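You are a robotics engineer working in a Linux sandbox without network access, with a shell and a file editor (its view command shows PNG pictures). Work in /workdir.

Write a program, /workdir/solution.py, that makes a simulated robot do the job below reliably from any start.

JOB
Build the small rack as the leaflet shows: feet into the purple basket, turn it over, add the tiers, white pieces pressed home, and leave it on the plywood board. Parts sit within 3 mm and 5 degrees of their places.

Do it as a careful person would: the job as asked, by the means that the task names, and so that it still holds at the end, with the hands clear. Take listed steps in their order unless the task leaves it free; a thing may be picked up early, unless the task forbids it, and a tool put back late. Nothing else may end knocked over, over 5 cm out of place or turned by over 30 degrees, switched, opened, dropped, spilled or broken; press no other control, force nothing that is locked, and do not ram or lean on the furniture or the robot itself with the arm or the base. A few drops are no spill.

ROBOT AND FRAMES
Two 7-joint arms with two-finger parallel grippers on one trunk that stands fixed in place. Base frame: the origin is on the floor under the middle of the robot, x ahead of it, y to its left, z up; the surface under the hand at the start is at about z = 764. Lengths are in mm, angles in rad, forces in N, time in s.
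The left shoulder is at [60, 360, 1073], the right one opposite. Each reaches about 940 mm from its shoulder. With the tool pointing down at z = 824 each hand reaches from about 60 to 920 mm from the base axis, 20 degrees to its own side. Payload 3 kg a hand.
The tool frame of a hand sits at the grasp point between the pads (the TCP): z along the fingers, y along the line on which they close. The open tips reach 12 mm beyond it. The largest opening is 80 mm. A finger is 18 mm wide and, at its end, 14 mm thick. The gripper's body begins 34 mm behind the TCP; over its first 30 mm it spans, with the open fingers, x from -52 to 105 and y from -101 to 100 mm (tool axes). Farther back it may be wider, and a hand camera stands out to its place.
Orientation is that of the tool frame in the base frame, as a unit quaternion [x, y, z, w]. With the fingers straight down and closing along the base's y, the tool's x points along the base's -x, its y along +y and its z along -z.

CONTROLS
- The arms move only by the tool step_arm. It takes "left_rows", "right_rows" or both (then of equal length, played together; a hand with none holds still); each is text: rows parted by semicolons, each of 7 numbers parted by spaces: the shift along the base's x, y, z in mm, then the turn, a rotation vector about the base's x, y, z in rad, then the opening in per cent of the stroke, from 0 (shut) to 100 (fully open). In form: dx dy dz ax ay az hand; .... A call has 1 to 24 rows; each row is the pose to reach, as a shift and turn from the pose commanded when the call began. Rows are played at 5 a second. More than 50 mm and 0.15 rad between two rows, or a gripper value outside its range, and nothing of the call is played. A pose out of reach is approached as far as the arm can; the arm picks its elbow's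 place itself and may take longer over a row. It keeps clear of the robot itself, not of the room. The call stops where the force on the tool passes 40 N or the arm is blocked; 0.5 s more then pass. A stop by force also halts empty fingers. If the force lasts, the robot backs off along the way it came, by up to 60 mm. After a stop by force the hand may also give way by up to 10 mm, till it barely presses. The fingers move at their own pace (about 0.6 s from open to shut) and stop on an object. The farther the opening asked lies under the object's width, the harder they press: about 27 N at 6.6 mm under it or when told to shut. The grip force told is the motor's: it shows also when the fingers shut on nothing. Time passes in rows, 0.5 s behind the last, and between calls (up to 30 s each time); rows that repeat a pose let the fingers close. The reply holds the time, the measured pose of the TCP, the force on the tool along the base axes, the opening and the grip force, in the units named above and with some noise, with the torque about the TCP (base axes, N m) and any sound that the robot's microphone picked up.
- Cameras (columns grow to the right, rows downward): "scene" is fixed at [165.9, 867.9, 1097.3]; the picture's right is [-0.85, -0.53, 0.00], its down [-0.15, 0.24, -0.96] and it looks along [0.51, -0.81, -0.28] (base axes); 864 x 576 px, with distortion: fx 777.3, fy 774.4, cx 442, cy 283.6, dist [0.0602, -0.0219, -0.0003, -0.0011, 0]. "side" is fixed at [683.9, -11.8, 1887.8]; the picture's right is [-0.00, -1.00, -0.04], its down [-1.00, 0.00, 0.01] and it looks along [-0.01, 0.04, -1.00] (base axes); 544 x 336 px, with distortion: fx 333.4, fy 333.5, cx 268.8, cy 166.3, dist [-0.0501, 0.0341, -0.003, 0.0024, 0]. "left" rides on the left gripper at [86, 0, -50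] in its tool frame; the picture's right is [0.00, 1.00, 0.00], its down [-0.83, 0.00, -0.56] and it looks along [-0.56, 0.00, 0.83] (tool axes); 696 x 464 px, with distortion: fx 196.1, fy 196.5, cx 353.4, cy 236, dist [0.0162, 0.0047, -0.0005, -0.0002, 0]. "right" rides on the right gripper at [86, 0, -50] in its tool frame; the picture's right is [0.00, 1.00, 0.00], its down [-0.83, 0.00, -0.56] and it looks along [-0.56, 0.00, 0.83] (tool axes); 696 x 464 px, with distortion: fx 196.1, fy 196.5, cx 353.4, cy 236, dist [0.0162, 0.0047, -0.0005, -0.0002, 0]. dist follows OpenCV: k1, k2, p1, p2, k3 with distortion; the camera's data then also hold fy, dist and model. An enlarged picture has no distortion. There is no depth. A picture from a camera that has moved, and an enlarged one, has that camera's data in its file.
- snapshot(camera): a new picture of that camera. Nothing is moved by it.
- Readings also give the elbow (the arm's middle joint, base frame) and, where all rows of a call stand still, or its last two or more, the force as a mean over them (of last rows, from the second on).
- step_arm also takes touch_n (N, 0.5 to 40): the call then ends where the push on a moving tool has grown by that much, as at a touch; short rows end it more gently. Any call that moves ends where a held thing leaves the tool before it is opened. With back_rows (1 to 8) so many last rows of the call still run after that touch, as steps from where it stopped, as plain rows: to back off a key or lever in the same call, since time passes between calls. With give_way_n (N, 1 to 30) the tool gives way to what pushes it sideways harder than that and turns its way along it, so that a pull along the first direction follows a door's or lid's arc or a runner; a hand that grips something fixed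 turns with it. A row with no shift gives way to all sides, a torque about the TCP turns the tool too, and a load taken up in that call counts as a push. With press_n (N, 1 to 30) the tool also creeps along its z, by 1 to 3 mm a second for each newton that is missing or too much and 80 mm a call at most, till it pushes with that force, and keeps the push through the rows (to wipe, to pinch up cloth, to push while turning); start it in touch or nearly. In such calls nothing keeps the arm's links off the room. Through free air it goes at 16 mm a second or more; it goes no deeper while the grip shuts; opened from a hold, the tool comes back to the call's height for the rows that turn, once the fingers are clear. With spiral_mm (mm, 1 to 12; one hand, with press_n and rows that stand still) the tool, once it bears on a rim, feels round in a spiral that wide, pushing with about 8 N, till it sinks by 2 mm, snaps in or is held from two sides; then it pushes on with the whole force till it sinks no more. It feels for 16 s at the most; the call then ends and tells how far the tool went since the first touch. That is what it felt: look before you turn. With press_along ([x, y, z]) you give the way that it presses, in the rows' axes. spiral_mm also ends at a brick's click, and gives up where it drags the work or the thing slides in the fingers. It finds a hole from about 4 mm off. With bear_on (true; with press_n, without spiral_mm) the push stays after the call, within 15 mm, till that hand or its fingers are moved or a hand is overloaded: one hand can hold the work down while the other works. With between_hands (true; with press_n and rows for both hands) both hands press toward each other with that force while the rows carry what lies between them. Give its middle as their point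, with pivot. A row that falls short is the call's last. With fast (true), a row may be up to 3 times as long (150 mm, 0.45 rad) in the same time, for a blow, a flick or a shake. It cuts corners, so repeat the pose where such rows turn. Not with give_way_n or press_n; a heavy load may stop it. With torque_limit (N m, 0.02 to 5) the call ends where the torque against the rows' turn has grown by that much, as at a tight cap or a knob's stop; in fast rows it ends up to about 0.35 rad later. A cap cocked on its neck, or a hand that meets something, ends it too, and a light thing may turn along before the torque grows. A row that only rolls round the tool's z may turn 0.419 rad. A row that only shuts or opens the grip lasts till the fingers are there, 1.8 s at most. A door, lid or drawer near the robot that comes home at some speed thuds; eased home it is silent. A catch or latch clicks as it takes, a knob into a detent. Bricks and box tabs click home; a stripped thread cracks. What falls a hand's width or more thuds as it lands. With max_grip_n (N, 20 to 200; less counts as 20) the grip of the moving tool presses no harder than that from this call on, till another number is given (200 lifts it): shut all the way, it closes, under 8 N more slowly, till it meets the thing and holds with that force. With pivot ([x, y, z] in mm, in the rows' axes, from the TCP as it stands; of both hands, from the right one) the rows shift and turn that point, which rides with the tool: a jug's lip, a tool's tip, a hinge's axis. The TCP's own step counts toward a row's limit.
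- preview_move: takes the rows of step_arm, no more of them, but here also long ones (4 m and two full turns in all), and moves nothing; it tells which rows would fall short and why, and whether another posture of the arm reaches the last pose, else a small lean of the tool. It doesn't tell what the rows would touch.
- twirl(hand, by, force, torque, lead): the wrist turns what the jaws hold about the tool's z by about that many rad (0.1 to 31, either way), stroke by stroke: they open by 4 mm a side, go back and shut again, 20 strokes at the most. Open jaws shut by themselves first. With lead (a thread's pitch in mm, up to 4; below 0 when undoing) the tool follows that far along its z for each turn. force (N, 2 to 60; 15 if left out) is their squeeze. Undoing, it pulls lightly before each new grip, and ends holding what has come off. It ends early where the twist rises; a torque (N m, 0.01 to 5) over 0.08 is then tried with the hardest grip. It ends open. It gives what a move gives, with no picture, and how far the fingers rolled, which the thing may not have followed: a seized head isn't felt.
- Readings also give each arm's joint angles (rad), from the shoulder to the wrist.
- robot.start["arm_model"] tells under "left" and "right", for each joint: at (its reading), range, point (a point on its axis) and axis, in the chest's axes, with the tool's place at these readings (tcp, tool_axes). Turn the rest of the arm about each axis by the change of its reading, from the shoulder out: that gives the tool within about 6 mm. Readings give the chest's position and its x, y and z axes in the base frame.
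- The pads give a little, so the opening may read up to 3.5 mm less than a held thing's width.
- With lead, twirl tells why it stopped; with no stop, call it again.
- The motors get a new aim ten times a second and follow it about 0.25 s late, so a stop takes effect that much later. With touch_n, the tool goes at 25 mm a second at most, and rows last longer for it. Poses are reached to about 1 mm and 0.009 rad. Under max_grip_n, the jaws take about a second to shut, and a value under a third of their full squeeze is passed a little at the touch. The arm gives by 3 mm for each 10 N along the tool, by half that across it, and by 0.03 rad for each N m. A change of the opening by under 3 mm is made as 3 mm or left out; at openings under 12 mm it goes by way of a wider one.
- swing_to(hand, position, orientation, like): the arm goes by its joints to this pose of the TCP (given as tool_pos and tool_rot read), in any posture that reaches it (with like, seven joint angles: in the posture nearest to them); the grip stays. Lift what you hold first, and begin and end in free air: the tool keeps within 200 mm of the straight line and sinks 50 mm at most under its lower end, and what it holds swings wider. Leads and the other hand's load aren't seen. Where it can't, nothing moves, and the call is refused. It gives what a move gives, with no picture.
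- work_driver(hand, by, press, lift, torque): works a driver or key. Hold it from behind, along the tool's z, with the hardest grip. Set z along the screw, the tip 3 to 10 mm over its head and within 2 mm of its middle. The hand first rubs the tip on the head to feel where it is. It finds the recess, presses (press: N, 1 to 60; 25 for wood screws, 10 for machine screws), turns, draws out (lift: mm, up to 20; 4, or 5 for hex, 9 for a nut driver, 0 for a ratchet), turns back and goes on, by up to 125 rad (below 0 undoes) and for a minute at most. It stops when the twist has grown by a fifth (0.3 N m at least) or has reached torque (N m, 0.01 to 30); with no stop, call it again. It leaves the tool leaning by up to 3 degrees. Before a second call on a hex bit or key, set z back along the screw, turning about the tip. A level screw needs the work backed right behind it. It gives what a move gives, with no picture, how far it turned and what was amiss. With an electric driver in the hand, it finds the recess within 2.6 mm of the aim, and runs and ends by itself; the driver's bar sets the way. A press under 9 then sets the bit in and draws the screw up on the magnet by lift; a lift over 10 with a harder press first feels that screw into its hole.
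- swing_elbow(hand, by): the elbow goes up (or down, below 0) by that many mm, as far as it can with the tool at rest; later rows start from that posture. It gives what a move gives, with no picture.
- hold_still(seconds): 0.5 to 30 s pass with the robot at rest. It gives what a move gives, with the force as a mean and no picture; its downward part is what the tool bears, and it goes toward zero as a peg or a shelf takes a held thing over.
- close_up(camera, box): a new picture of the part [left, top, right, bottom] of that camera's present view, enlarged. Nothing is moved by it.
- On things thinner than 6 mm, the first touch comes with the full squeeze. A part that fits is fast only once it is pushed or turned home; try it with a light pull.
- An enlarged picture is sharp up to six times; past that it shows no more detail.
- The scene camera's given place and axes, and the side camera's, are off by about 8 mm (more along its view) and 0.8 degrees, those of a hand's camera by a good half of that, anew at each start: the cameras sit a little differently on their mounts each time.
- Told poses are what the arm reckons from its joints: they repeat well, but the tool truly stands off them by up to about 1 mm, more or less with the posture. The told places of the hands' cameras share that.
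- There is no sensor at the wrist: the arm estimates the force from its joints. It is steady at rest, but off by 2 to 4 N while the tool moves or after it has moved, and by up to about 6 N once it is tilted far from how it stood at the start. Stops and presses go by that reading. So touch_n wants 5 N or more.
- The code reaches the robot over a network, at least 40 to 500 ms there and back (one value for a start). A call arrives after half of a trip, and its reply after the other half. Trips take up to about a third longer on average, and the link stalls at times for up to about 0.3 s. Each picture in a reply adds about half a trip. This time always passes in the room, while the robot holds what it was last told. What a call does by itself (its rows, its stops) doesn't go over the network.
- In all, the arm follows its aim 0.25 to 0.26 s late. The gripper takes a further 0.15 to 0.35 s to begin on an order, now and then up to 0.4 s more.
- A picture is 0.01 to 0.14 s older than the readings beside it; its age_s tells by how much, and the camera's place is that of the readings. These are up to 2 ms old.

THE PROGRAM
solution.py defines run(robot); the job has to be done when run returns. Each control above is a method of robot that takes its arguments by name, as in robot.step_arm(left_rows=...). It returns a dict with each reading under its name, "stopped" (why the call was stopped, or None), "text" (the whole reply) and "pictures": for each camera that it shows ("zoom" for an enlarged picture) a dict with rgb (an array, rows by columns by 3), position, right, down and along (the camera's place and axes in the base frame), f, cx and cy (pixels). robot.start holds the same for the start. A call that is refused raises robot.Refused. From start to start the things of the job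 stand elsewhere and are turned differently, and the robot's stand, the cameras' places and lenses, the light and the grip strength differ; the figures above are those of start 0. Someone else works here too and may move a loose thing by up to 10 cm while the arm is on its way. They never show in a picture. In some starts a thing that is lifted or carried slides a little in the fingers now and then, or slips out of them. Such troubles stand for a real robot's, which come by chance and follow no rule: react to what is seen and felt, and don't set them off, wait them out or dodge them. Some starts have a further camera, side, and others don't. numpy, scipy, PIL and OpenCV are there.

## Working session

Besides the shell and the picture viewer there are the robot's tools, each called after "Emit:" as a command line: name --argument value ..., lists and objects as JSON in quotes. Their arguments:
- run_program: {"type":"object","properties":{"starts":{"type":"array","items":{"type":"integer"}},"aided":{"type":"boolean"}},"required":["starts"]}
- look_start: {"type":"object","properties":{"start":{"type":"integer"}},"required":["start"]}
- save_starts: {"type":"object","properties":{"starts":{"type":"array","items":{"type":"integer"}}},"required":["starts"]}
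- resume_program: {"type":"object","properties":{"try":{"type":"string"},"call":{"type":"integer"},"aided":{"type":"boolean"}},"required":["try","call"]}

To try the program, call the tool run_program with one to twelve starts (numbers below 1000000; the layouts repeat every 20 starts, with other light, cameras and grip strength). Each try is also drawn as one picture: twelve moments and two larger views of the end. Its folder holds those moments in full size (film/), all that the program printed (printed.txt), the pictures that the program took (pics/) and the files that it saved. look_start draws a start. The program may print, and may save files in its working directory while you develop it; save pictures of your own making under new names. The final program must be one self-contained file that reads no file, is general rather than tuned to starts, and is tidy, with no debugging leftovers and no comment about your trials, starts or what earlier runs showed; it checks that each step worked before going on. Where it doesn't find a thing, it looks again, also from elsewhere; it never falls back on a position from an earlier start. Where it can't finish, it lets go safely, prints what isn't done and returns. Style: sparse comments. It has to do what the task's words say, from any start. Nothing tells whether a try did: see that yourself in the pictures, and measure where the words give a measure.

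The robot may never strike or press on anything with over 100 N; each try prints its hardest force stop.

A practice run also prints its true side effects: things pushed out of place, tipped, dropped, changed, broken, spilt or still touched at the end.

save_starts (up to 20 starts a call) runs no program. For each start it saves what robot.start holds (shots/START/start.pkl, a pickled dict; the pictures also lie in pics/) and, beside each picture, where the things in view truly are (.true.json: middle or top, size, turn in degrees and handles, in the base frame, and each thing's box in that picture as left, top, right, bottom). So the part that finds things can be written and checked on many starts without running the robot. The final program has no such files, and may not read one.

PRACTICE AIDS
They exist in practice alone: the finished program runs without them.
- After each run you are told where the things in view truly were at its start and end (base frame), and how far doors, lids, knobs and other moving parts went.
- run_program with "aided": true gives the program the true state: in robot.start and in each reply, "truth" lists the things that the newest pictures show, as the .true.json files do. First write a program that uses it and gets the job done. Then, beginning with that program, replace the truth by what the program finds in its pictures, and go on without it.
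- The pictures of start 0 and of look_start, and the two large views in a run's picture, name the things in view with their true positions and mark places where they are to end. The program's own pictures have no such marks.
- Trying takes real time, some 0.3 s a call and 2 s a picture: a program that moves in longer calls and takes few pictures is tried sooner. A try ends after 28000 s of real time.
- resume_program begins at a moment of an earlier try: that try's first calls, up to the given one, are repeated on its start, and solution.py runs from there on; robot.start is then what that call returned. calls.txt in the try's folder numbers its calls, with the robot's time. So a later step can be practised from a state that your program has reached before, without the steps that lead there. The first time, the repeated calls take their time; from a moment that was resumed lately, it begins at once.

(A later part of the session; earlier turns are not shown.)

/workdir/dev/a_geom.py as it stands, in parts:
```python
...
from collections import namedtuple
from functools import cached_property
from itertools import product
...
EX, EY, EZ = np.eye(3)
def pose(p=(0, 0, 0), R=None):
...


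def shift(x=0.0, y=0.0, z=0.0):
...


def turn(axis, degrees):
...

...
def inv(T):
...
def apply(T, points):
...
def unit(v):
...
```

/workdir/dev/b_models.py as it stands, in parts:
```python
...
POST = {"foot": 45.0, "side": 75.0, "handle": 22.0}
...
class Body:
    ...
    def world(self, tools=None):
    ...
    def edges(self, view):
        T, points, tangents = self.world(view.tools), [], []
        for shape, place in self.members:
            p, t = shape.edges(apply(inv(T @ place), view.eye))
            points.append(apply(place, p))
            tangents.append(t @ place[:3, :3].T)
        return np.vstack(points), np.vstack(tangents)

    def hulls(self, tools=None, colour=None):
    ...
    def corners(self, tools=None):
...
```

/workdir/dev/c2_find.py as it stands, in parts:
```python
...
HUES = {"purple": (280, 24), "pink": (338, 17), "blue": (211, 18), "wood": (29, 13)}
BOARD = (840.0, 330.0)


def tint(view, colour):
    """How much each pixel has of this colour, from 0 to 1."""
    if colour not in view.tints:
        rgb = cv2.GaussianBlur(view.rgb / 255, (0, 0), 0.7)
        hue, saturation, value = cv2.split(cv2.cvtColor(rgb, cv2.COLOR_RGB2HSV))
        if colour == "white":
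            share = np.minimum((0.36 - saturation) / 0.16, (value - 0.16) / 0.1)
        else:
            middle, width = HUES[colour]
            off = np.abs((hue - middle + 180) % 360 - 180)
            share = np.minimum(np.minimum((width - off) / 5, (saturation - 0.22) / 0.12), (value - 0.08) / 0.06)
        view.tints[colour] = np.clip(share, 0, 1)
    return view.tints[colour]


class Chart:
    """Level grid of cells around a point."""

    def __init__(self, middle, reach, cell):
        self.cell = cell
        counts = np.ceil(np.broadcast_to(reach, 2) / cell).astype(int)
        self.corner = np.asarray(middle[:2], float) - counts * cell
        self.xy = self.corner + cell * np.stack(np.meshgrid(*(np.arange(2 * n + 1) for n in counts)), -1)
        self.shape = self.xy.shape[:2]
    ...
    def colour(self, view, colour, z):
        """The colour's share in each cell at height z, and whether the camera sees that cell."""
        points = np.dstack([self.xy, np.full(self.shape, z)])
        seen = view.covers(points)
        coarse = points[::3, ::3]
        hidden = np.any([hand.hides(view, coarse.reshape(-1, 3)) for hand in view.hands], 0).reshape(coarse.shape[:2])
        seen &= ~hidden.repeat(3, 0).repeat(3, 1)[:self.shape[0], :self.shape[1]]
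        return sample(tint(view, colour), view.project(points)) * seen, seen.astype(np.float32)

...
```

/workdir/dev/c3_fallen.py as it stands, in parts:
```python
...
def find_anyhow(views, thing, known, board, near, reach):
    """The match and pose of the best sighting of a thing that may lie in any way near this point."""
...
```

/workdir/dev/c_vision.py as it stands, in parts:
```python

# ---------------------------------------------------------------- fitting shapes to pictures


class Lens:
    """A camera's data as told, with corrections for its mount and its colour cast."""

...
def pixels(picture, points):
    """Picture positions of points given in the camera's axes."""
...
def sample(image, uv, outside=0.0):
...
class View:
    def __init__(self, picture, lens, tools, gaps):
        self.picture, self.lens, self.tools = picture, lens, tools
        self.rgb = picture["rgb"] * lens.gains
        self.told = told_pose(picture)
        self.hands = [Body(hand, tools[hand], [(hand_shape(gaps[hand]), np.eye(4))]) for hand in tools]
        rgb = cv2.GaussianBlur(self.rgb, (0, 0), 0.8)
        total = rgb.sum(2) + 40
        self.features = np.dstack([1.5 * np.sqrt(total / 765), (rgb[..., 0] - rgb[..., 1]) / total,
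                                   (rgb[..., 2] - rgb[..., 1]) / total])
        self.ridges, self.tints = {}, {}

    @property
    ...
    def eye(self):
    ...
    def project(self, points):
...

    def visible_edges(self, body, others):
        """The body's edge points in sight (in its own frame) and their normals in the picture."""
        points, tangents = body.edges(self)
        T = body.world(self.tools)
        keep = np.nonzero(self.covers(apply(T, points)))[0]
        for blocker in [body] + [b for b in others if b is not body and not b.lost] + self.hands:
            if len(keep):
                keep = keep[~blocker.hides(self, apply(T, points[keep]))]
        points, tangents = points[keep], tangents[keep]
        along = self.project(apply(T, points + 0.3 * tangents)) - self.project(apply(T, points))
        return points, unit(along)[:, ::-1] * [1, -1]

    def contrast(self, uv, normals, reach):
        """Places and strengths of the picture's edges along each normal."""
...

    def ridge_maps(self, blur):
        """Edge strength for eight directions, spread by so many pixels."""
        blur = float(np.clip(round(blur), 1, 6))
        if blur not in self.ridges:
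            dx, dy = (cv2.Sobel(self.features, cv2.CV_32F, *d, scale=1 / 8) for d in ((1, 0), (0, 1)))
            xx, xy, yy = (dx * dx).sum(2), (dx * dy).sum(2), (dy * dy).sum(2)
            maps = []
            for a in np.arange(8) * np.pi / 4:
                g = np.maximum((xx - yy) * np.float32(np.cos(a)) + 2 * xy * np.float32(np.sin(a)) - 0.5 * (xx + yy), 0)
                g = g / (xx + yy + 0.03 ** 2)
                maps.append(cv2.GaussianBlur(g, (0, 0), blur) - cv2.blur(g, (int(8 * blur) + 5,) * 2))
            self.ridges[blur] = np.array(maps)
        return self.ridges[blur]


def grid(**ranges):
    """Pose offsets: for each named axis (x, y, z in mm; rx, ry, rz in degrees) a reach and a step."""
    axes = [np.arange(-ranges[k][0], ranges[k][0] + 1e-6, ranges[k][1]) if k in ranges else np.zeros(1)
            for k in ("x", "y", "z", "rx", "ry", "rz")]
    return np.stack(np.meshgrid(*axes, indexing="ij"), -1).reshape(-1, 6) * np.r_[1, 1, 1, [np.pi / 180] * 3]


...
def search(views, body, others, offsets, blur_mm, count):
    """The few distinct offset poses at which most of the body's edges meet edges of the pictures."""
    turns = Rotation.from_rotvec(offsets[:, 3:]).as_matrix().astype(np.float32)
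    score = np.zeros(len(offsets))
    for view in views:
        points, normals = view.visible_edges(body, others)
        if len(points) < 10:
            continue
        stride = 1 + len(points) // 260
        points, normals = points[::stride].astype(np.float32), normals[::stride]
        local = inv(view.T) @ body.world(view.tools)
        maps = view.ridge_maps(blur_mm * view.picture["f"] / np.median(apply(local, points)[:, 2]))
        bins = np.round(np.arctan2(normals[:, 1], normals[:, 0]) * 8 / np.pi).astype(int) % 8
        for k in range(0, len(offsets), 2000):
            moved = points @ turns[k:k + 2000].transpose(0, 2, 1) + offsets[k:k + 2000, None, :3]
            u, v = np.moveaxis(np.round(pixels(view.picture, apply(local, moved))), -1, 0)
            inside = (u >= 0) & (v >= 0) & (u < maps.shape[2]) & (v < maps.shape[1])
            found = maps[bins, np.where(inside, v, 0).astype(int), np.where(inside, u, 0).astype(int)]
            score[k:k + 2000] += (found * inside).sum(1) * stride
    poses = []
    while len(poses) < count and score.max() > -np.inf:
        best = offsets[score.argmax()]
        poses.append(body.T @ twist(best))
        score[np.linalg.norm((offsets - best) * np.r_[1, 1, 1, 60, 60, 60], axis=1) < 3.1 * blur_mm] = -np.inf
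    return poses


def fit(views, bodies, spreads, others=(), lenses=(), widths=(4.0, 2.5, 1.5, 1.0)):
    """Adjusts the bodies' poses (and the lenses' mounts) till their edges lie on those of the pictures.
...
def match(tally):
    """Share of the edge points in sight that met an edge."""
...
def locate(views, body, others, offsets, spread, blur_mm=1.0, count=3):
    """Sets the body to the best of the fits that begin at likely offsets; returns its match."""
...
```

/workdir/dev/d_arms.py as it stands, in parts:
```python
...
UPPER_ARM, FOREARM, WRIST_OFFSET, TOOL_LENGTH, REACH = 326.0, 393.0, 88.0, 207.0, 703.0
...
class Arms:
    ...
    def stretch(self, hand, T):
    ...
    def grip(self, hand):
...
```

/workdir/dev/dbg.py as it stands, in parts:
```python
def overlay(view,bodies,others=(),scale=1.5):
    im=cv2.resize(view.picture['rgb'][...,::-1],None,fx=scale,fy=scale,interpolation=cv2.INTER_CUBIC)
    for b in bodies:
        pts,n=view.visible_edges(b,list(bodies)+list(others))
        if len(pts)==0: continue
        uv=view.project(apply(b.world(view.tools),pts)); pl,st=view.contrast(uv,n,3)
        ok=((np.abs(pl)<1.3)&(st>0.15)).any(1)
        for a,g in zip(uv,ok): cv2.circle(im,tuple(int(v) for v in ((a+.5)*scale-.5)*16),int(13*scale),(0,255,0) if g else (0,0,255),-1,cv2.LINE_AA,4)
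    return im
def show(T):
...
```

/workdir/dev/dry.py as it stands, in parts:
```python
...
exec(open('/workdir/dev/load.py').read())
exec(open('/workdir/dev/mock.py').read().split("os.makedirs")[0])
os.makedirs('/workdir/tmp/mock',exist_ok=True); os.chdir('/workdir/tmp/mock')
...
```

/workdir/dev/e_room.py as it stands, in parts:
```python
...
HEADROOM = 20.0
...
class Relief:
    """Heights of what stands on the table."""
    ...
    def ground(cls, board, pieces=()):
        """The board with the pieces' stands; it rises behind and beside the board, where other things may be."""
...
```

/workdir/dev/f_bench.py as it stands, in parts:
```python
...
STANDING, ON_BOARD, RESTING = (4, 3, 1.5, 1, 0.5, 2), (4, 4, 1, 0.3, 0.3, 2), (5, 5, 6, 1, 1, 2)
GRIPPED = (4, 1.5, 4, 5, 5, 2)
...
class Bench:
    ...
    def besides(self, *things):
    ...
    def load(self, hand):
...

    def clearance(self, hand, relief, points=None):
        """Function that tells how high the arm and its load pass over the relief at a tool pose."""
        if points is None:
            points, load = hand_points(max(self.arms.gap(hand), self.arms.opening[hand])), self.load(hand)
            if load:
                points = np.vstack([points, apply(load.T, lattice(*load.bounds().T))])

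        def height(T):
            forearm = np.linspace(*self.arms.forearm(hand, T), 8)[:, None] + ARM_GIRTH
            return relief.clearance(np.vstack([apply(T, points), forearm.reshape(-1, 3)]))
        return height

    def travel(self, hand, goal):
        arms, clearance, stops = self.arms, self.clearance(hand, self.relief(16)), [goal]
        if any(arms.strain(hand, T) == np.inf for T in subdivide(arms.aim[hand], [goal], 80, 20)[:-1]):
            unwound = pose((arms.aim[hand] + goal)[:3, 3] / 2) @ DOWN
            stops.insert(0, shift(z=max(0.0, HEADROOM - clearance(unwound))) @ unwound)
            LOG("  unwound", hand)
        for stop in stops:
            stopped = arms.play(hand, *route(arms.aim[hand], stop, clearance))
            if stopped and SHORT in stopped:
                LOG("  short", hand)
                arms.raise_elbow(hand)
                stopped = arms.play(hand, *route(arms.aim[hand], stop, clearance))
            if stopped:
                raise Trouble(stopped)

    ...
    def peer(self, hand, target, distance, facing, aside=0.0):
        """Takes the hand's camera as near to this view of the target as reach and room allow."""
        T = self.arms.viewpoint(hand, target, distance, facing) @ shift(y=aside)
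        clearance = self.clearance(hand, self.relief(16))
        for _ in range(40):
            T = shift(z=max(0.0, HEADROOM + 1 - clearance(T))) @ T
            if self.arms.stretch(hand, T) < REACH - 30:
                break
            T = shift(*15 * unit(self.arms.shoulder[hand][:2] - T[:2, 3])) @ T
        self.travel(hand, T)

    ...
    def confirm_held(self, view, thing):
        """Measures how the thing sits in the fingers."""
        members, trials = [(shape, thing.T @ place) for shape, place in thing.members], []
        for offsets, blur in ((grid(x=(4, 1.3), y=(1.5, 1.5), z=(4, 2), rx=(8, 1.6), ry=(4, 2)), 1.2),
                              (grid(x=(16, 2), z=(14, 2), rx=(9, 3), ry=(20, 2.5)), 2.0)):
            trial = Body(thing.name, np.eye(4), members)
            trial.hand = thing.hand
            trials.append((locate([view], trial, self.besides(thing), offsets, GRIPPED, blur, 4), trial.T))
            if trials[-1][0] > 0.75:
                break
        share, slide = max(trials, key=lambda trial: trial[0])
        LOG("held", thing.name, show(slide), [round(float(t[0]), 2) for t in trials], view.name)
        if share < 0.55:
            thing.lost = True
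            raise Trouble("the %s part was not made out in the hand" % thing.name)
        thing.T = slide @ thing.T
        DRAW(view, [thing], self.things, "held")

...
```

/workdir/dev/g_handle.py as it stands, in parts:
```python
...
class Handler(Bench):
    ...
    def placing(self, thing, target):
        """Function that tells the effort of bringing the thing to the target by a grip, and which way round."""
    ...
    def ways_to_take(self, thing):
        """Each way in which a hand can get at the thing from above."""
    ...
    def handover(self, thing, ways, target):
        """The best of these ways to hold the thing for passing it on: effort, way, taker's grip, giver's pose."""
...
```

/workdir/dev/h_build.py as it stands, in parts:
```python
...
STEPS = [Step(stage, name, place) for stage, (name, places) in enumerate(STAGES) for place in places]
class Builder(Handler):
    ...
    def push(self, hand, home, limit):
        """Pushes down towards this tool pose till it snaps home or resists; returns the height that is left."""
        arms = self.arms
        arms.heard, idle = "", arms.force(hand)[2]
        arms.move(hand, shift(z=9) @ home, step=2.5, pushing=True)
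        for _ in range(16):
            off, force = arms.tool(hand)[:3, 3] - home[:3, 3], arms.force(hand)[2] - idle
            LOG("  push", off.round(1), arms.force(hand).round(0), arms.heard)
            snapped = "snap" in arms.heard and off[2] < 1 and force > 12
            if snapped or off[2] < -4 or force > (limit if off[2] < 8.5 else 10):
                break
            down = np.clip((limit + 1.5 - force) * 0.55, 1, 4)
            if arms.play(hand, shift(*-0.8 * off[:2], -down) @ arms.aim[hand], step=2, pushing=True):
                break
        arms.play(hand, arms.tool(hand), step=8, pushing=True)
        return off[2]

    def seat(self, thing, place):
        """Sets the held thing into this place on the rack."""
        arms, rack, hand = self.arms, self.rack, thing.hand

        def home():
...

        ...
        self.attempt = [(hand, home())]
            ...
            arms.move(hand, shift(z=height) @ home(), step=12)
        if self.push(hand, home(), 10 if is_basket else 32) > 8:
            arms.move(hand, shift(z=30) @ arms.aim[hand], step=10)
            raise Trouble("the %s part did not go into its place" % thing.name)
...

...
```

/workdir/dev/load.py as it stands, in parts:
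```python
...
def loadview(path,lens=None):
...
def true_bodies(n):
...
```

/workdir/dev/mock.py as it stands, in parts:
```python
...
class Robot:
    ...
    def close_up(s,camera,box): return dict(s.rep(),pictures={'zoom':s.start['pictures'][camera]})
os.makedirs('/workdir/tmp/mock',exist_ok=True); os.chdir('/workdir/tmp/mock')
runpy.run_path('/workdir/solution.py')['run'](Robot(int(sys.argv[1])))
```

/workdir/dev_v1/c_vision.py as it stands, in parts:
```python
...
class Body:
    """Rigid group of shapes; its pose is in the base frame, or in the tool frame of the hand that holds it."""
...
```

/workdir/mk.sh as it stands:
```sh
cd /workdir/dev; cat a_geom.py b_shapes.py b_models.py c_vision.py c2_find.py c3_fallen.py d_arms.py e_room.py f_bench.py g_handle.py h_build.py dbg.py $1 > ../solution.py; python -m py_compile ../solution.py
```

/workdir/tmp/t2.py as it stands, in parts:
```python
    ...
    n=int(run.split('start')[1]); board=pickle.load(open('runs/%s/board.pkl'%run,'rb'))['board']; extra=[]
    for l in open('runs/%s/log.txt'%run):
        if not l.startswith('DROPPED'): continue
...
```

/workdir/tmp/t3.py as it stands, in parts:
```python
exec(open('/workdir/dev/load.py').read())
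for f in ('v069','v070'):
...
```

```bash
cd /workdir/dev; python - <<'EOF'
s=open('c2_find.py').read()
a=s.index('HUES = '); b=s.index('class Chart')
s=s[:a]+'BOARD = (840.0, 330.0)\n\n\n'+s[b:]
s=s.replace('sample(tint(view, colour),','sample(view.tint(colour),')
open('c2_find.py','w').write(s)
s=open('c3_fallen.py').read()
s=s.replace('tint(view, colour)','view.tint(colour)')
open('c3_fallen.py','w').write(s)
s=open('b_models.py').read()
s=s.replace('''        T, points, tangents = self.world(view.tools), [], []
        for shape, place in self.members:
            p, t = shape.edges(apply(inv(T @ place), view.eye))
            points.append(apply(place, p))
            tangents.append(t @ place[:3, :3].T)
        return np.vstack(points), np.vstack(tangents)
''','''        """Edge points for this view, their directions and their colours."""
        T, parts = self.world(view.tools), []
        for shape, place in self.members:
            points, tangents = shape.edges(apply(inv(T @ place), view.eye))
            parts.append((apply(place, points), tangents @ place[:3, :3].T, [shape.colour] * len(points)))
        return [np.concatenate(column) for column in zip(*parts)]
''')
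open('b_models.py','w').write(s)
s=open('c_vision.py').read()
s=s.replace('''fitting shapes to pictures

''','''fitting shapes to pictures

HUES = {"purple": (280, 24), "pink": (338, 17), "blue": (211, 18), "wood": (29, 13)}

''')
s=s.replace('''        self.ridges, self.tints = {}, {}
''','''        self.tint, self.near_colour, self.ridges = cache(self.tint), cache(self.near_colour), cache(self.ridges)
''')
s=s.replace('''    def visible_edges(self, body, others):
        """The body's edge points in sight (in its own frame) and their normals in the picture."""
        points, tangents = body.edges(self)
''','''    def tint(self, colour):
        """How much each pixel has of this colour, from 0 to 1."""
        rgb = cv2.GaussianBlur(self.rgb / 255, (0, 0), 0.7)
        hue, saturation, value = cv2.split(cv2.cvtColor(rgb, cv2.COLOR_RGB2HSV))
        if colour == "white":
            return np.clip(np.minimum((0.36 - saturation) / 0.16, (value - 0.16) / 0.1), 0, 1)
        middle, width = HUES[colour]
        off = np.abs((hue - middle + 180) % 360 - 180)
        return np.clip(np.min([(width - off) / 5, (saturation - 0.22) / 0.12, (value - 0.08) / 0.06], 0), 0, 1)

    def near_colour(self, colour):
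        return cv2.dilate(np.float32(self.tint(colour) > 0.1), np.ones((7, 7), np.uint8))

    def coloured(self, uv, colours):
        """Which of these places in the picture have their colour close by."""
        return np.any([(sample(self.near_colour(colour), uv[None])[0] > 0.5) & (colours == colour)
                       for colour in set(colours)], 0)

    def visible_edges(self, body, others):
        """The body's edge points in sight (in its own frame), their normals in the picture and their colours."""
        points, tangents, colours = body.edges(self)
''')
s=s.replace("return points, unit(along)[:, ::-1] * [1, -1]","return points, unit(along)[:, ::-1] * [1, -1], colours[keep]")
a=s.index('    def ridge_maps'); b=s.index('def grid(')
s=s[:a]+'''    def ridges(self, colour, blur):
        """Strength of the edges of this colour for eight directions, spread by so many pixels."""
        dx, dy = (cv2.Sobel(self.features, cv2.CV_32F, *d, scale=1 / 8) for d in ((1, 0), (0, 1)))
        xx, xy, yy = (dx * dx).sum(2), (dx * dy).sum(2), (dy * dy).sum(2)
        maps = []
        for a in np.arange(8, dtype=np.float32) * np.pi / 4:
            g = np.maximum((xx - yy) * np.cos(a) + 2 * xy * np.sin(a) - 0.5 * (xx + yy), 0)
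            g *= self.near_colour(colour) / (xx + yy + 0.03 ** 2)
            maps.append(cv2.GaussianBlur(g, (0, 0), blur) - cv2.blur(g, (8 * blur + 5,) * 2))
        return np.array(maps, np.float16)


'''+s[b:]
s=s.replace('''        points, normals = view.visible_edges(body, others)
        if len(points) < 10:
            continue
        stride = 1 + len(points) // 260
        points, normals = points[::stride].astype(np.float32), normals[::stride]
        local = inv(view.T) @ body.world(view.tools)
        maps = view.ridge_maps(blur_mm * view.picture["f"] / np.median(apply(local, points)[:, 2]))
        bins = np.round(np.arctan2(normals[:, 1], normals[:, 0]) * 8 / np.pi).astype(int) % 8
''','''        edges = view.visible_edges(body, others)
        if len(edges[0]) < 10:
            continue
        stride = 1 + len(edges[0]) // 260
        points, normals, colours = (column[::stride] for column in edges)
        points, local = np.float32(points), inv(view.T) @ body.world(view.tools)
        blur = int(np.clip(blur_mm * view.picture["f"] / np.median(apply(local, points)[:, 2]) + 0.5, 1, 6))
        names, kinds = np.unique(colours, return_inverse=True)
        maps = np.concatenate([view.ridges(name, blur) for name in names])
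        bins = 8 * kinds + np.round(np.arctan2(normals[:, 1], normals[:, 0]) * 8 / np.pi).astype(int) % 8
''')
s=s.replace("score[k:k + 2000] += (found * inside).sum(1) * stride","score[k:k + 2000] += (found * inside).sum(1, dtype=float) * stride")
s=s.replace('''                points, normals = view.visible_edges(body, others)
                if len(points) >= 5:
                    uv = view.project(apply(body.world(view.tools), points))
                    matches.append((i, j, points, normals, uv, *view.contrast(uv, normals, round(3 * width + 1))))
''','''                points, normals, colours = view.visible_edges(body, others)
                if len(points) >= 5:
                    uv = view.project(apply(body.world(view.tools), points))
                    place, strength = view.contrast(uv, normals, round(3 * width + 1))
                    if width < 2:
                        strength *= view.coloured(uv, colours)[:, None]
                    matches.append((i, j, points, normals, uv, place, strength))
''')
open('c_vision.py','w').write(s)
s=open('a_geom.py').read()
s=s.replace('import cached_property','import cache, cached_property')
open('a_geom.py','w').write(s)
s=open('dbg.py').read()
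s=s.replace("pts,n=view.visible_edges","pts,n,cs=view.visible_edges").replace("ok=((np.abs(pl)<1.3)&(st>0.15)).any(1)","ok=((np.abs(pl)<1.3)&(st>0.15)).any(1)&view.coloured(uv,cs)")
open('dbg.py','w').write(s)
EOF
cd ..; cat > tmp/t4.py <<'EOF'
exec(open('/workdir/dev/load.py').read())
import re,collections,gc
_col=View.coloured
for run in sys.argv[1:]:
    res=collections.defaultdict(list)
    for l in open(run+'/log.txt'):
        m=re.match(r'(confirm|held) (\w+) \[(.*?)\].* (v\d+_\w+)$',l.strip())
        if not m or m[2]=='first': continue
        v=loadview(run+'/'+m[4]+'.pkl')
        c=[b for b in v.things if b.name==m[2] and bool(b.hand)==(m[1]=='held')]
        if not c: continue
        p=np.array(m[3].replace('|','').split(),float)
        b=min(c,key=lambda b:np.linalg.norm(b.T[:3,3]-p[:3]))
        View.coloured=lambda s,uv,c: np.ones(len(uv),bool)
        a=locate([v],b,v.things,grid(x=(3,1.5),y=(3,1.5),z=(2,2),rx=(3,3)),(4,4,4,3,3,3),1.2,1)
        View.coloured=_col
        c=match(fit([v],[b],[(4,4,4,3,3,3)],v.things))
        res[m[1][0]+('W' if m[2] in POST else m[2][:2])].append((a,c)); gc.collect()
    print(run[-11:],' '.join('%s %.2f>%.2f(min %.2f>%.2f)'%(k,*np.mean(r,0),*np.min(r,0)) for k,r in sorted(res.items())))
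EOF
timeout 560 python tmp/t4.py runs/012_start* runs/014_start30
```

```text
012_start24 cW 0.87>0.87(min 0.82>0.81) cbl 0.90>0.90(min 0.90>0.90) cpi 0.95>0.94(min 0.95>0.94) cpu 0.90>0.86(min 0.76>0.75) hW 0.91>0.90(min 0.84>0.83) hbl 0.88>0.84(min 0.86>0.83) hpi 0.90>0.90(min 0.89>0.90) hpu 0.77>0.72(min 0.52>0.49)
012_start25 cW 0.97>0.96(min 0.97>0.95) cpu 0.95>0.84(min 0.92>0.77) hW 0.94>0.94(min 0.93>0.93)
012_start26 cW 0.87>0.87(min 0.74>0.74) cbl 0.93>0.90(min 0.93>0.90) cpi 0.94>0.93(min 0.94>0.93) cpu 0.91>0.89(min 0.76>0.74) hW 0.94>0.94(min 0.88>0.90) hbl 0.87>0.78(min 0.86>0.78) hpi 0.94>0.94(min 0.92>0.93) hpu 0.92>0.90(min 0.92>0.84)
012_start29 cW 0.89>0.89(min 0.78>0.79) cbl 0.90>0.89(min 0.90>0.89) cpi 0.97>0.97(min 0.97>0.97) cpu 0.93>0.89(min 0.84>0.75) hW 0.94>0.94(min 0.90>0.89) hbl 0.82>0.80(min 0.78>0.75) hpi 0.84>0.85(min 0.84>0.85) hpu 0.80>0.87(min 0.58>0.85)
012_start32 cW 0.88>0.88(min 0.81>0.81) cbl 0.60>0.57(min 0.27>0.21) cpi 0.94>0.96(min 0.94>0.96) cpu 0.93>0.89(min 0.88>0.72) hW 0.90>0.90(min 0.70>0.71) hbl 0.91>0.90(min 0.90>0.89) hpi 0.93>0.93(min 0.92>0.92) hpu 0.92>0.88(min 0.91>0.87)
012_start33 cW 0.90>0.89(min 0.83>0.83) cbl 0.71>0.65(min 0.48>0.38) cpi 0.93>0.92(min 0.93>0.92) cpu 0.92>0.89(min 0.79>0.76) hW 0.92>0.92(min 0.85>0.85) hbl 0.86>0.82(min 0.82>0.76) hpi 0.94>0.94(min 0.93>0.93) hpu 0.75>0.73(min 0.57>0.53)
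012_start34 cW 0.92>0.91(min 0.88>0.87) cbl 0.87>0.85(min 0.86>0.84) cpi 0.93>0.92(min 0.93>0.92) cpu 0.92>0.89(min 0.75>0.72) hW 0.93>0.92(min 0.88>0.86) hbl 0.87>0.80(min 0.87>0.79) hpi 0.92>0.92(min 0.91>0.92) hpu 0.91>0.90(min 0.86>0.84)
012_start36 cW 0.92>0.92(min 0.86>0.84) cbl 0.92>0.92(min 0.92>0.92) cpi 0.93>0.93(min 0.93>0.93) cpu 0.91>0.87(min 0.71>0.70) hW 0.91>0.91(min 0.81>0.82) hbl 0.88>0.87(min 0.86>0.86) hpi 0.90>0.90(min 0.88>0.87) hpu 0.76>0.77(min 0.50>0.55)
014_start30 cW 0.94>0.94(min 0.90>0.88) cbl 0.95>0.95(min 0.95>0.95) cpi 0.94>0.94(min 0.94>0.94) cpu 0.95>0.89(min 0.89>0.76) hW 0.91>0.91(min 0.82>0.81) hbl 0.57>0.42(min 0.52>0.40) hpi 0.91>0.92(min 0.91>0.91) hpu 0.81>0.77(min 0.71>0.55)
```

```bash
cd /workdir; cat > tmp/t5.py <<'EOF'
exec(open('/workdir/dev/load.py').read())
import re
ims=[]
for run,k in (('runs/012_start25',0),('runs/012_start25',2),('runs/014_start30',1),('runs/012_start32',9)):
    ls=[l for l in open(run+'/log.txt') if l.startswith('confirm purple')]
    v=loadview(run+'/'+ls[k].split()[-1]+'.pkl'); b=v.things[0]
    print(locate([v],b,v.things,grid(x=(3,1.5),y=(3,1.5)),ON_BOARD,1.2,1))
    im=overlay(v,[b],v.things,1.1); m=cv2.resize(np.dstack([v.tint('purple'),v.tint('white'),v.tint('pink')])*255,im.shape[1::-1]).astype(np.uint8)
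    ims.append(np.hstack([im,m]))
cv2.imwrite('tmp/m.png',np.vstack(ims[:3]))
EOF
python tmp/t5.py
```

```text
0.8867924528301887
0.8745247148288974
0.7669172932330827
0.8401162790697675
```

View /workdir/tmp/m.png

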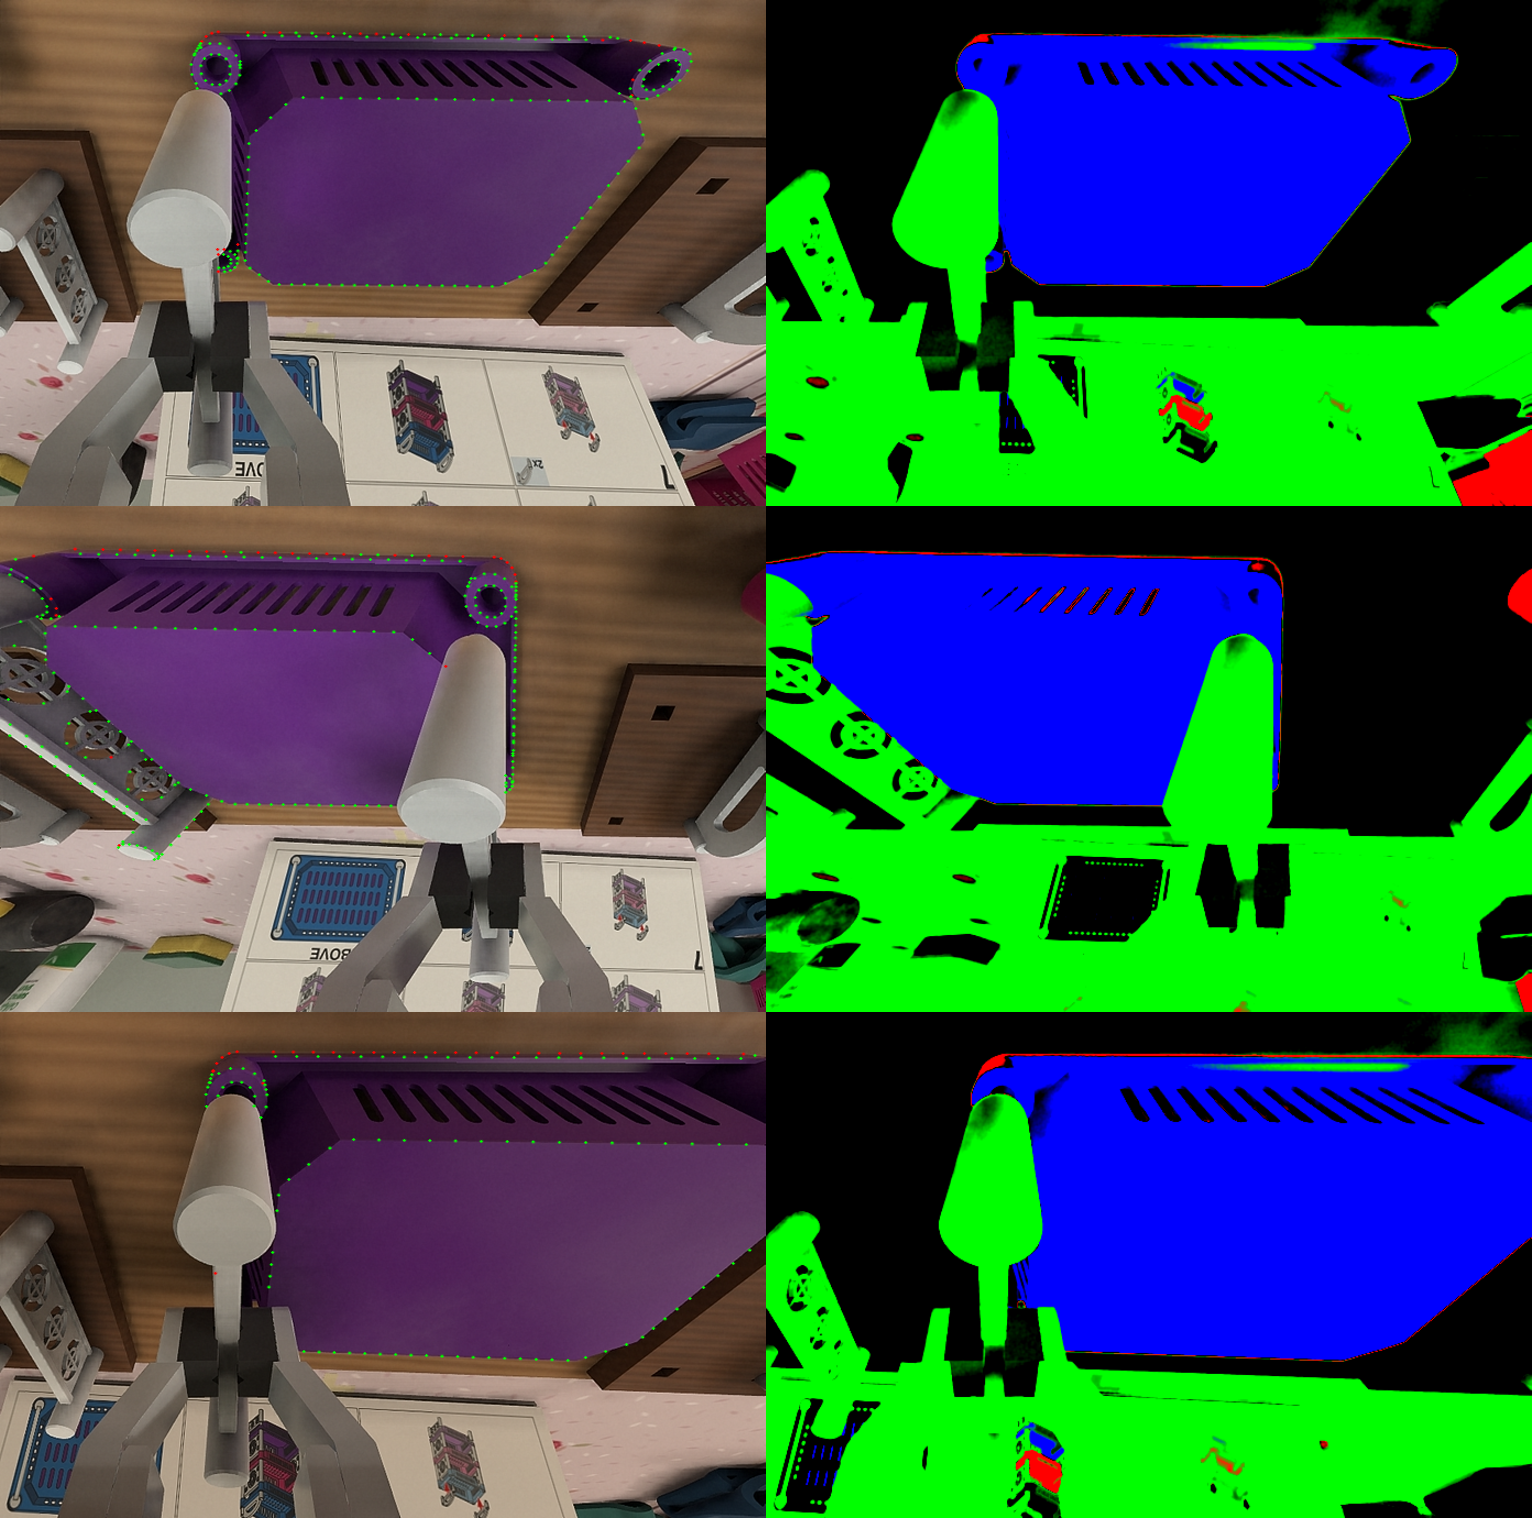

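```bash
cd /workdir/dev; python - <<'EOF'
s=open('c_vision.py').read()
s=s.replace('def tint(self, colour):','def tint(self, colour, slack=0):').replace("(width - off) / 5","(width + slack - off) / 5").replace("self.tint(colour) > 0.1","self.tint(colour, 22) > 0.1")
open('c_vision.py','w').write(s)

s=open('f_bench.py').read()
a=s.index('        members, trials = [(shape, thing.T @ place)'); b=s.index('        share, slide = max(trials')
s=s[:a]+'''        members = [(shape, thing.T @ place) for shape, place in thing.members]

        def tried(start, offsets, blur, count):
            trial = Body(thing.name, start, members)
            trial.hand = thing.hand
            return locate([view], trial, self.besides(thing), offsets, GRIPPED, blur, count), trial.T

        trials = [tried(np.eye(4), grid(x=(4, 1.3), y=(1.5, 1.5), z=(4, 2), rx=(8, 1.6), ry=(4, 2)), 1.2, 3)]
        if trials[0][0] < 0.8:
            offsets = grid(x=(10, 2), z=(16, 2), rx=(6, 6), ry=(15, 2.5))
            trials += [tried(shift(x=x) @ turn("y", angle), offsets, 2.0, 1)
                       for x in range(-60, 61, 20) for angle in (-25, 0, 25)]
'''+s[b:]
s=s.replace('''        share, slide = max(trials, key=lambda trial: trial[0])
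        LOG("held", thing.name, show(slide), [round(float(t[0]), 2) for t in trials], view.name)
        if share < 0.55:''','''        share, slide = max(trials, key=lambda trial: trial[0] + 0.03 * (trial is trials[0]))
        LOG("held", thing.name, show(slide), np.round([t[0] for t in trials[:1]] + sorted(t[0] for t in trials[1:])[-3:], 2), view.name)
        if share < 0.62:''')
s=s.replace('''    def clearance(self, hand''','''    def airspace(self):
        """The relief to travel over: wider and higher while something may lie anywhere."""
        loose = [thing for thing in self.things if not thing.hand]
        if not any(thing.lost for thing in loose):
            return Relief(self.ground, loose, 16)
        relief = Relief(self.ground, loose, 90)
        relief.heights += 80
        return relief

    def clearance(self, hand''')
s=s.replace("self.clearance(hand, self.relief(16))","self.clearance(hand, self.airspace())")
a=s.index('        for _ in range(40):\n            T = shift(z=max'); b=s.index('        self.travel(hand, T)')
s=s[:a]+'''        back = -(facing @ self.arms.lenses[hand].mount)[:3, 2]
        for _ in range(80):
            if clearance(T) < HEADROOM:
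                T = pose(8 * (back + EZ)) @ T
            elif self.arms.stretch(hand, T) > REACH - 30:
                T = shift(*15 * unit(self.arms.shoulder[hand][:2] - T[:2, 3])) @ T
            else:
                break
'''+s[b:]
open('f_bench.py','w').write(s)

s=open('h_build.py').read()
s=s.replace('''        if self.push(hand, home(), 10 if is_basket else 32) > 8:
''','''        if not -2.5 < self.push(hand, home(), 10 if is_basket else 32) < (4 if is_basket else 8):
''').replace("if snapped or off[2] < -4 or","if snapped or off[2] < -2.5 or")
open('h_build.py','w').write(s)
EOF
cd ..; cat > tmp/t3.py <<'EOF'
exec(open('/workdir/dev/load.py').read())
os.chdir('/workdir/tmp')
def LOG(*a): print(*a)
def DRAW(*a): pass
for f in ('v069_left','v070_left','v065_right','v041_right','v039_right'):
    v=loadview('/workdir/runs/014_start30/%s.pkl'%f)
    th=[b for b in v.things if b.hand][0]
    b=Builder.__new__(Builder); b.things=v.things
    T0=th.T
    for S in ((np.eye(4),) if f<'v068' and 0 else (np.eye(4),shift(22,0,8)@turn('y',12),shift(-30,0,-6))):
        th.T=S@T0; t=time.time()
        try: b.confirm_held(v,th)
        except Trouble as e: print(e)
        th.lost=False; print('    ->',show(th.T@inv(T0)),round(time.time()-t,1))
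EOF
python tmp/t3.py
```

```text
held blue [-44.7 0.5 -0.0 | 0.0 -0.0 0.6] [0.46 0.56 0.58 0.83] v069_left
    -> [-44.7 0.5 -0.0 | 0.0 -0.0 0.6] 2.0
held blue [-64.6 0.6 -12.4 | -0.1 -12.0 0.6] [0.37 0.59 0.83 0.84] v069_left
    -> [-44.7 0.5 -0.0 | 0.0 -0.0 0.5] 2.0
held blue [-14.8 0.5 6.0 | 0.0 -0.0 0.5] [0.48 0.54 0.65 0.83] v069_left
    -> [-44.8 0.5 -0.0 | 0.0 -0.0 0.5] 1.8
held blue [-48.3 0.1 -5.1 | 0.4 -5.9 -0.1] [0.4  0.88 0.92 0.92] v070_left
    -> [-48.3 0.1 -5.1 | 0.4 -5.9 -0.1] 2.0
held blue [-67.2 -0.0 -16.8 | 0.5 -16.0 -1.4] [0.41 0.5  0.5  0.62] v070_left
the blue part was not made out in the hand
    -> [22.0 0.0 8.0 | 0.0 12.0 0.0] 1.9
held blue [-19.1 0.3 3.9 | 0.4 -5.9 -0.1] [0.39 0.63 0.88 0.92] v070_left
    -> [-48.3 0.1 -5.1 | 0.4 -5.9 -0.1] 1.8
held side [0.1 -0.2 -0.1 | 0.5 0.1 0.2] [0.82] v065_right
    -> [0.1 -0.2 -0.1 | 0.5 0.1 0.2] 0.1
held side [-20.0 -0.3 -12.6 | 0.5 -11.6 0.3] [0.32 0.74 0.76 0.76] v065_right
    -> [-0.1 -0.2 -0.4 | 0.5 0.4 0.3] 1.2
held side [30.1 0.0 5.9 | 0.5 0.1 0.2] [0.29 0.54 0.79 0.81] v065_right
    -> [0.1 -0.2 -0.1 | 0.5 0.1 0.2] 1.1
held purple [-0.6 0.2 0.3 | 0.0 -0.3 -0.9] [0.76 0.61 0.62 0.82] v041_right
    -> [-0.6 0.2 0.3 | 0.0 -0.3 -0.9] 3.1
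held purple [-20.4 -0.0 -12.2 | 0.2 -12.3 -0.9] [0.44 0.61 0.75 0.83] v041_right
    -> [-0.6 0.2 0.4 | 0.0 -0.3 -0.9] 2.6
held purple [29.3 0.3 6.5 | 0.0 -0.3 -0.9] [0.22 0.59 0.8  0.8 ] v041_right
    -> [-0.7 0.2 0.3 | 0.0 -0.3 -0.9] 3.1
held purple [0.8 -0.2 -0.8 | -0.3 0.2 -3.6] [0.88] v039_right
    -> [0.8 -0.2 -0.8 | -0.3 0.2 -3.6] 0.3
held purple [-18.4 -0.6 -14.4 | -0.0 -12.0 -4.7] [0.19 0.33 0.47 0.63] v039_right
    -> [1.5 0.0 -2.0 | -1.0 -0.0 -4.6] 3.6
held purple [31.4 0.8 3.4 | -0.6 0.1 -4.5] [0.31 0.4  0.61 0.64] v039_right
    -> [1.4 0.7 -2.5 | -0.6 0.1 -4.5] 3.3
```

```bash
cd /workdir/dev; python - <<'EOF'
s=open('f_bench.py').read()
a=s.index('        trials = [tried(np.eye(4)'); b=s.index('        share, slide = max(trials')
s=s[:a]+'''        fine = grid(x=(4, 1.3), y=(1.5, 1.5), z=(4, 2), rx=(8, 1.6), ry=(4, 2))
        trials = [tried(np.eye(4), fine, 1.2, 3)]
        if trials[0][0] < 0.8:
            coarse = grid(x=(10, 2), z=(16, 2), rx=(6, 6), ry=(15, 2.5))
            trials += [tried(shift(x=x) @ turn("y", angle), coarse, 2.0, 1)
                       for x in range(-60, 61, 20) for angle in (-25, 0, 25)]
            trials += [tried(T, fine, 1.2, 3) for _, T in sorted(trials[1:], key=lambda trial: trial[0])[-2:]]
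'''+s[b:]
open('f_bench.py','w').write(s)
EOF
cd ..; python tmp/t3.py | grep -e '->' ; cat tmp/t2.py; ls runs/013_start1 | head -20; grep -v "^      #" runs/013_start1/log.txt | tail -12 | cut -c1-250
```

```text
    -> [-44.7 0.5 -0.0 | 0.0 -0.0 0.6] 2.2
    -> [-44.7 0.5 -0.0 | 0.0 -0.0 0.5] 2.2
    -> [-44.8 0.5 0.0 | 0.0 -0.0 0.5] 2.1
    -> [-48.3 0.1 -5.1 | 0.4 -5.9 -0.1] 2.2
    -> [-48.4 0.2 -5.0 | 0.4 -5.9 -0.2] 2.2
    -> [-48.3 0.1 -5.1 | 0.4 -5.9 -0.1] 2.1
    -> [0.1 -0.2 -0.1 | 0.5 0.1 0.2] 0.1
    -> [-0.3 -0.1 1.0 | 0.4 1.7 0.1] 1.4
    -> [0.1 -0.3 -0.1 | 0.5 0.1 0.2] 1.2
    -> [-0.6 0.2 0.3 | 0.0 -0.3 -0.9] 3.3
    -> [-0.6 0.2 0.4 | 0.0 -0.3 -0.9] 2.8
    -> [-0.6 0.2 0.3 | 0.0 -0.3 -0.9] 3.2
    -> [0.8 -0.2 -0.8 | -0.3 0.2 -3.6] 0.3
    -> [0.8 -0.2 -0.8 | -0.3 0.2 -3.6] 4.0
    -> [0.7 -0.2 -0.8 | -0.3 0.2 -3.6] 3.8
exec(open('/workdir/dev/load.py').read())
import glob,re
def LOG(*a): pass
ims=[]
for run in sys.argv[1:]:
    n=int(run.split('start')[1]); board=pickle.load(open('runs/%s/board.pkl'%run,'rb'))['board']; extra=[]
    for l in open('runs/%s/log.txt'%run):
        if not l.startswith('DROPPED'): continue
        w=l.replace('[',' ').split(); kind=w[1]; near=np.array(w[2:5],float); k=int(w[-1])
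        views=[loadview(glob.glob('runs/%s/v%03d_*.pkl'%(run,k+i))[0]) for i in range(4)]
        known=views[0].things+extra; t=time.time(); SCORES.clear()
        poses=likely_poses(views,SHAPES[kind],'white',known,board,near,220,5); t1=time.time()-t
        res=[]
        for T in poses:
            b=Body(SHAPES[kind],T,name=kind)
            sh=locate(views,b,known,grid(x=(4,2),y=(4,2),z=(4,2),rx=(6,6),ry=(3,3),rz=(3,3)),FREE,2.0,1); res.append((sh,b))
        sh,b=max(res,key=lambda r:r[0]) if res else (0,None)
        print(run[4:],k,kind,np.round(SCORES,2),np.round([r[0] for r in res],2),b and show(b.T),b and apply(b.T,[0,0,(POST[kind]-(0 if kind=='side' else 11))/2]).round(),'t %.1f %.1f'%(t1,time.time()-t))
        if b:
            extra.append(b); v=max(views,key=lambda v:len(v.visible_edges(b,known)[0]))
            im=overlay(v,[b],known,2.0); c=(v.project(b.corners().mean(0))*2).astype(int); im=cv2.getRectSubPix(im,(400,400),(float(c[0]),float(c[1]))); ims.append(cv2.resize(im,(330,330),interpolation=cv2.INTER_AREA))
while len(ims)%5: ims.append(ims[0]*0)
cv2.imwrite('tmp/m.png',np.vstack([np.hstack(ims[i:i+5]) for i in range(0,len(ims),5)]))
board.pkl
calls.txt
film
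film.png
log.txt
pics
printed.txt
solution.py
v001_scene.pkl
v002_right.pkl
v003_left.pkl
v004_side.pkl
v005_left.pkl
v006_left.pkl
v007_left.pkl
v008_left.pkl
v009_left.pkl
v010_left.pkl
v011_left.pkl
v012_left.pkl
skip the side part is not where it was
PICK right side [665.5 -184.6 852.2 | 0.0 0.1 -0.0] 542.9 209.4
confirm side [665.8 -185.1 784.2 | 0.1 0.1 0.0] 0.93 v048_right
skip stopped in row 1 (right hand): the force on the tool passed its limit at 40 N (the readings are from after the stop); the commanded pose is now the measured one
PICK left handle [664.8 345.1 823.4 | 0.1 -0.1 0.2] 518.51 219.1
confirm handle [665.2 345.0 783.8 | -0.0 0.1 -0.1] 0.94 v049_left
gap 5.3
drop 1 3 [640.8 286.0 895.2 | -179.9 0.1 -180.0]  | left joints allow a turn about the tool's z of: [4.363, -1.92] | chest position: [-0.1, 0.1, 1073.1] | chest axes: [[1.0, 0.0, 0.0], [0.0, 1.0, 0.0], [0.0, 0.0, 1.0]] | stops so far: 1, the hardest 
DROPPED handle [640.8 285.8 856.3 | -0.0 0.1 -0.1] 50
PICK right handle [665.4 -124.7 822.5 | -0.0 0.3 0.0] 564.21 247.6
confirm handle [665.6 -124.8 784.4 | 0.1 0.1 0.1] 0.88 v054_right
skip stopped in row 5 (right hand): the force on the tool changed by as much as was asked; the commanded pose now lies on the row's line, as far along as the tool got
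```

```bash
cd /workdir; cat > tmp/t2.py <<'EOF'
exec(open('/workdir/dev/load.py').read())
exec(open('/workdir/dev/mock.py').read().split("os.makedirs")[0])
import glob,re,gc
TR=[]
def LOG(*a): TR.append(a)
ims=[]
for run in sys.argv[1:]:
    n=int(run.split('start')[1]); board=pickle.load(open('runs/%s/board.pkl'%run,'rb'))['board']; extra=[]
    B=Builder(Robot(n)); B.board=board; B.level=board[2,3]; B.ground=Relief.ground(board,true_bodies(n)[3:])
    for l in open('runs/%s/log.txt'%run):
        if not l.startswith('DROPPED'): continue
        w=l.replace('[',' ').split(); kind=w[1]; near=np.array(w[2:5],float); k=int(w[-1])
        views=[loadview(glob.glob('runs/%s/v%03d_*.pkl'%(run,k+i))[0]) for i in range(4)]
        known=[b for b in views[0].things if not b.hand]+extra; t=time.time(); TR.clear()
        b=Body(kind,pose(near))
        sh,b.T=find_anyhow(views,b,known,board,near,210); t1=time.time()-t
        B.things=known+[b]; b.fallen=True
        target=shift(board[0,3]-75,board[1,3]-30,844)@turn('z',90)@STEPS[2].place
        ways=B.ways_to_take(b); pl=B.placing(b,target); direct=sum(pl(w.hand,w.grip)[0]<np.inf for w in ways)
        ho=None if direct or not ways else B.handover(b,ways,target)
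        print(run[4:],k,kind,np.sort(TR[0][2])[-3:],round(sh,2),show(b.T),'ways',len(ways),direct,ho and (round(ho[0]),ho[1].hand,show(ho[1].grip.T),show(ho[2].T)),'t %.0f %.0f'%(t1,time.time()-t))
        if sh>0.6: extra.append(b)
        v=max(views,key=lambda v:len(v.visible_edges(b,known)[0]))
        im=overlay(v,[b],known,2.0); c=(v.project(b.corners().mean(0))*2).astype(int); im=cv2.getRectSubPix(im,(400,400),(float(c[0]),float(c[1]))); ims.append(cv2.resize(im,(310,310),interpolation=cv2.INTER_AREA))
        del views; gc.collect()
while len(ims)%5: ims.append(ims[0]*0)
cv2.imwrite('tmp/m.png',np.vstack([np.hstack(ims[i:i+5]) for i in range(0,len(ims),5)]))
EOF
timeout 570 python tmp/t2.py 013_start1 013_start2 013_start13
```

```text
start1 28 foot [0.83 0.89 0.9 ] 0.9 [627.5 251.2 780.2 | 178.3 -0.1 -91.2] ways 0 0 None t 8 8
start1 33 foot [0.8  0.93 0.94] 0.94 [622.3 -11.2 785.9 | -1.7 -6.2 -64.7] ways 5 0 None t 7 8
start1 38 side [0.81 0.83 0.83] 0.83 [667.1 430.5 795.3 | -179.6 -0.1 -15.8] ways 4 0 None t 7 8
start1 43 side [0.86 0.87 0.88] 0.88 [656.3 -203.4 795.2 | -179.7 -0.0 0.3] ways 10 0 None t 8 10
start1 50 handle [0.41 0.43 0.44] 0.47 [687.1 529.7 795.3 | -83.9 0.5 136.0] ways 0 0 None t 6 7
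start2 28 foot [0.65 0.87 0.87] 0.88 [715.1 384.8 783.9 | 179.9 -0.0 0.7] ways 27 18 None t 7 8
start2 33 foot [0.53 0.62 0.91] 0.91 [714.5 35.0 784.2 | 179.6 -0.2 -0.2] ways 60 43 None t 8 8
start2 38 side [0.79 0.8  0.84] 0.84 [713.5 555.9 794.7 | 0.1 0.1 -0.1] ways 30 18 None t 8 9
start2 43 side [0.69 0.84 0.88] 0.88 [691.0 -14.9 794.0 | -174.1 0.3 53.0] ways 13 0 None t 8 9
start2 48 side [0.65 0.86 0.89] 0.9 [712.6 491.4 794.3 | 0.2 0.3 56.0] ways 6 0 None t 9 9
start2 53 side [0.86 0.86 0.87] 0.87 [714.4 -144.5 784.6 | 0.1 -0.1 -0.1] ways 44 27 None t 8 8
start2 59 handle [0.9  0.91 0.91] 0.91 [720.9 -66.9 793.0 | 177.4 0.0 91.2] ways 1 0 None t 7 7
start13 28 foot [0.85 0.86 0.86] 0.86 [702.4 243.3 780.0 | 172.0 -0.0 -90.6] ways 0 0 None t 8 8
start13 33 foot [0.78 0.78 0.78] 0.79 [686.4 -23.2 786.3 | -2.4 4.8 -89.9] ways 2 0 None t 8 8
start13 38 side [0.79 0.85 0.85] 0.85 [668.4 319.8 788.8 | 174.2 3.5 -89.4] ways 7 0 None t 9 9
start13 43 side [0.45 0.62 0.78] 0.78 [715.3 -188.3 791.1 | -0.1 -0.0 48.5] ways 0 0 None t 8 8
start13 48 side [0.44 0.71 0.8 ] 0.8 [686.3 293.7 802.5 | 179.0 0.8 -92.4] ways 8 0 None t 9 10
start13 54 handle [0.61 0.66 0.78] 0.79 [679.2 197.6 824.1 | 9.3 -2.9 -166.1] ways 9 0 (265, 'right', '[-52.0 0.0 -13.3 | 90.0 0.0 0.0]', '[0.9 0.0 40.5 | 180.0 14.0 180.0]') t 7 8
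start13 59 handle [0.45 0.84 0.85] 0.85 [715.4 -124.5 784.7 | 180.0 0.4 0.2] ways 50 50 None t 6 6
```

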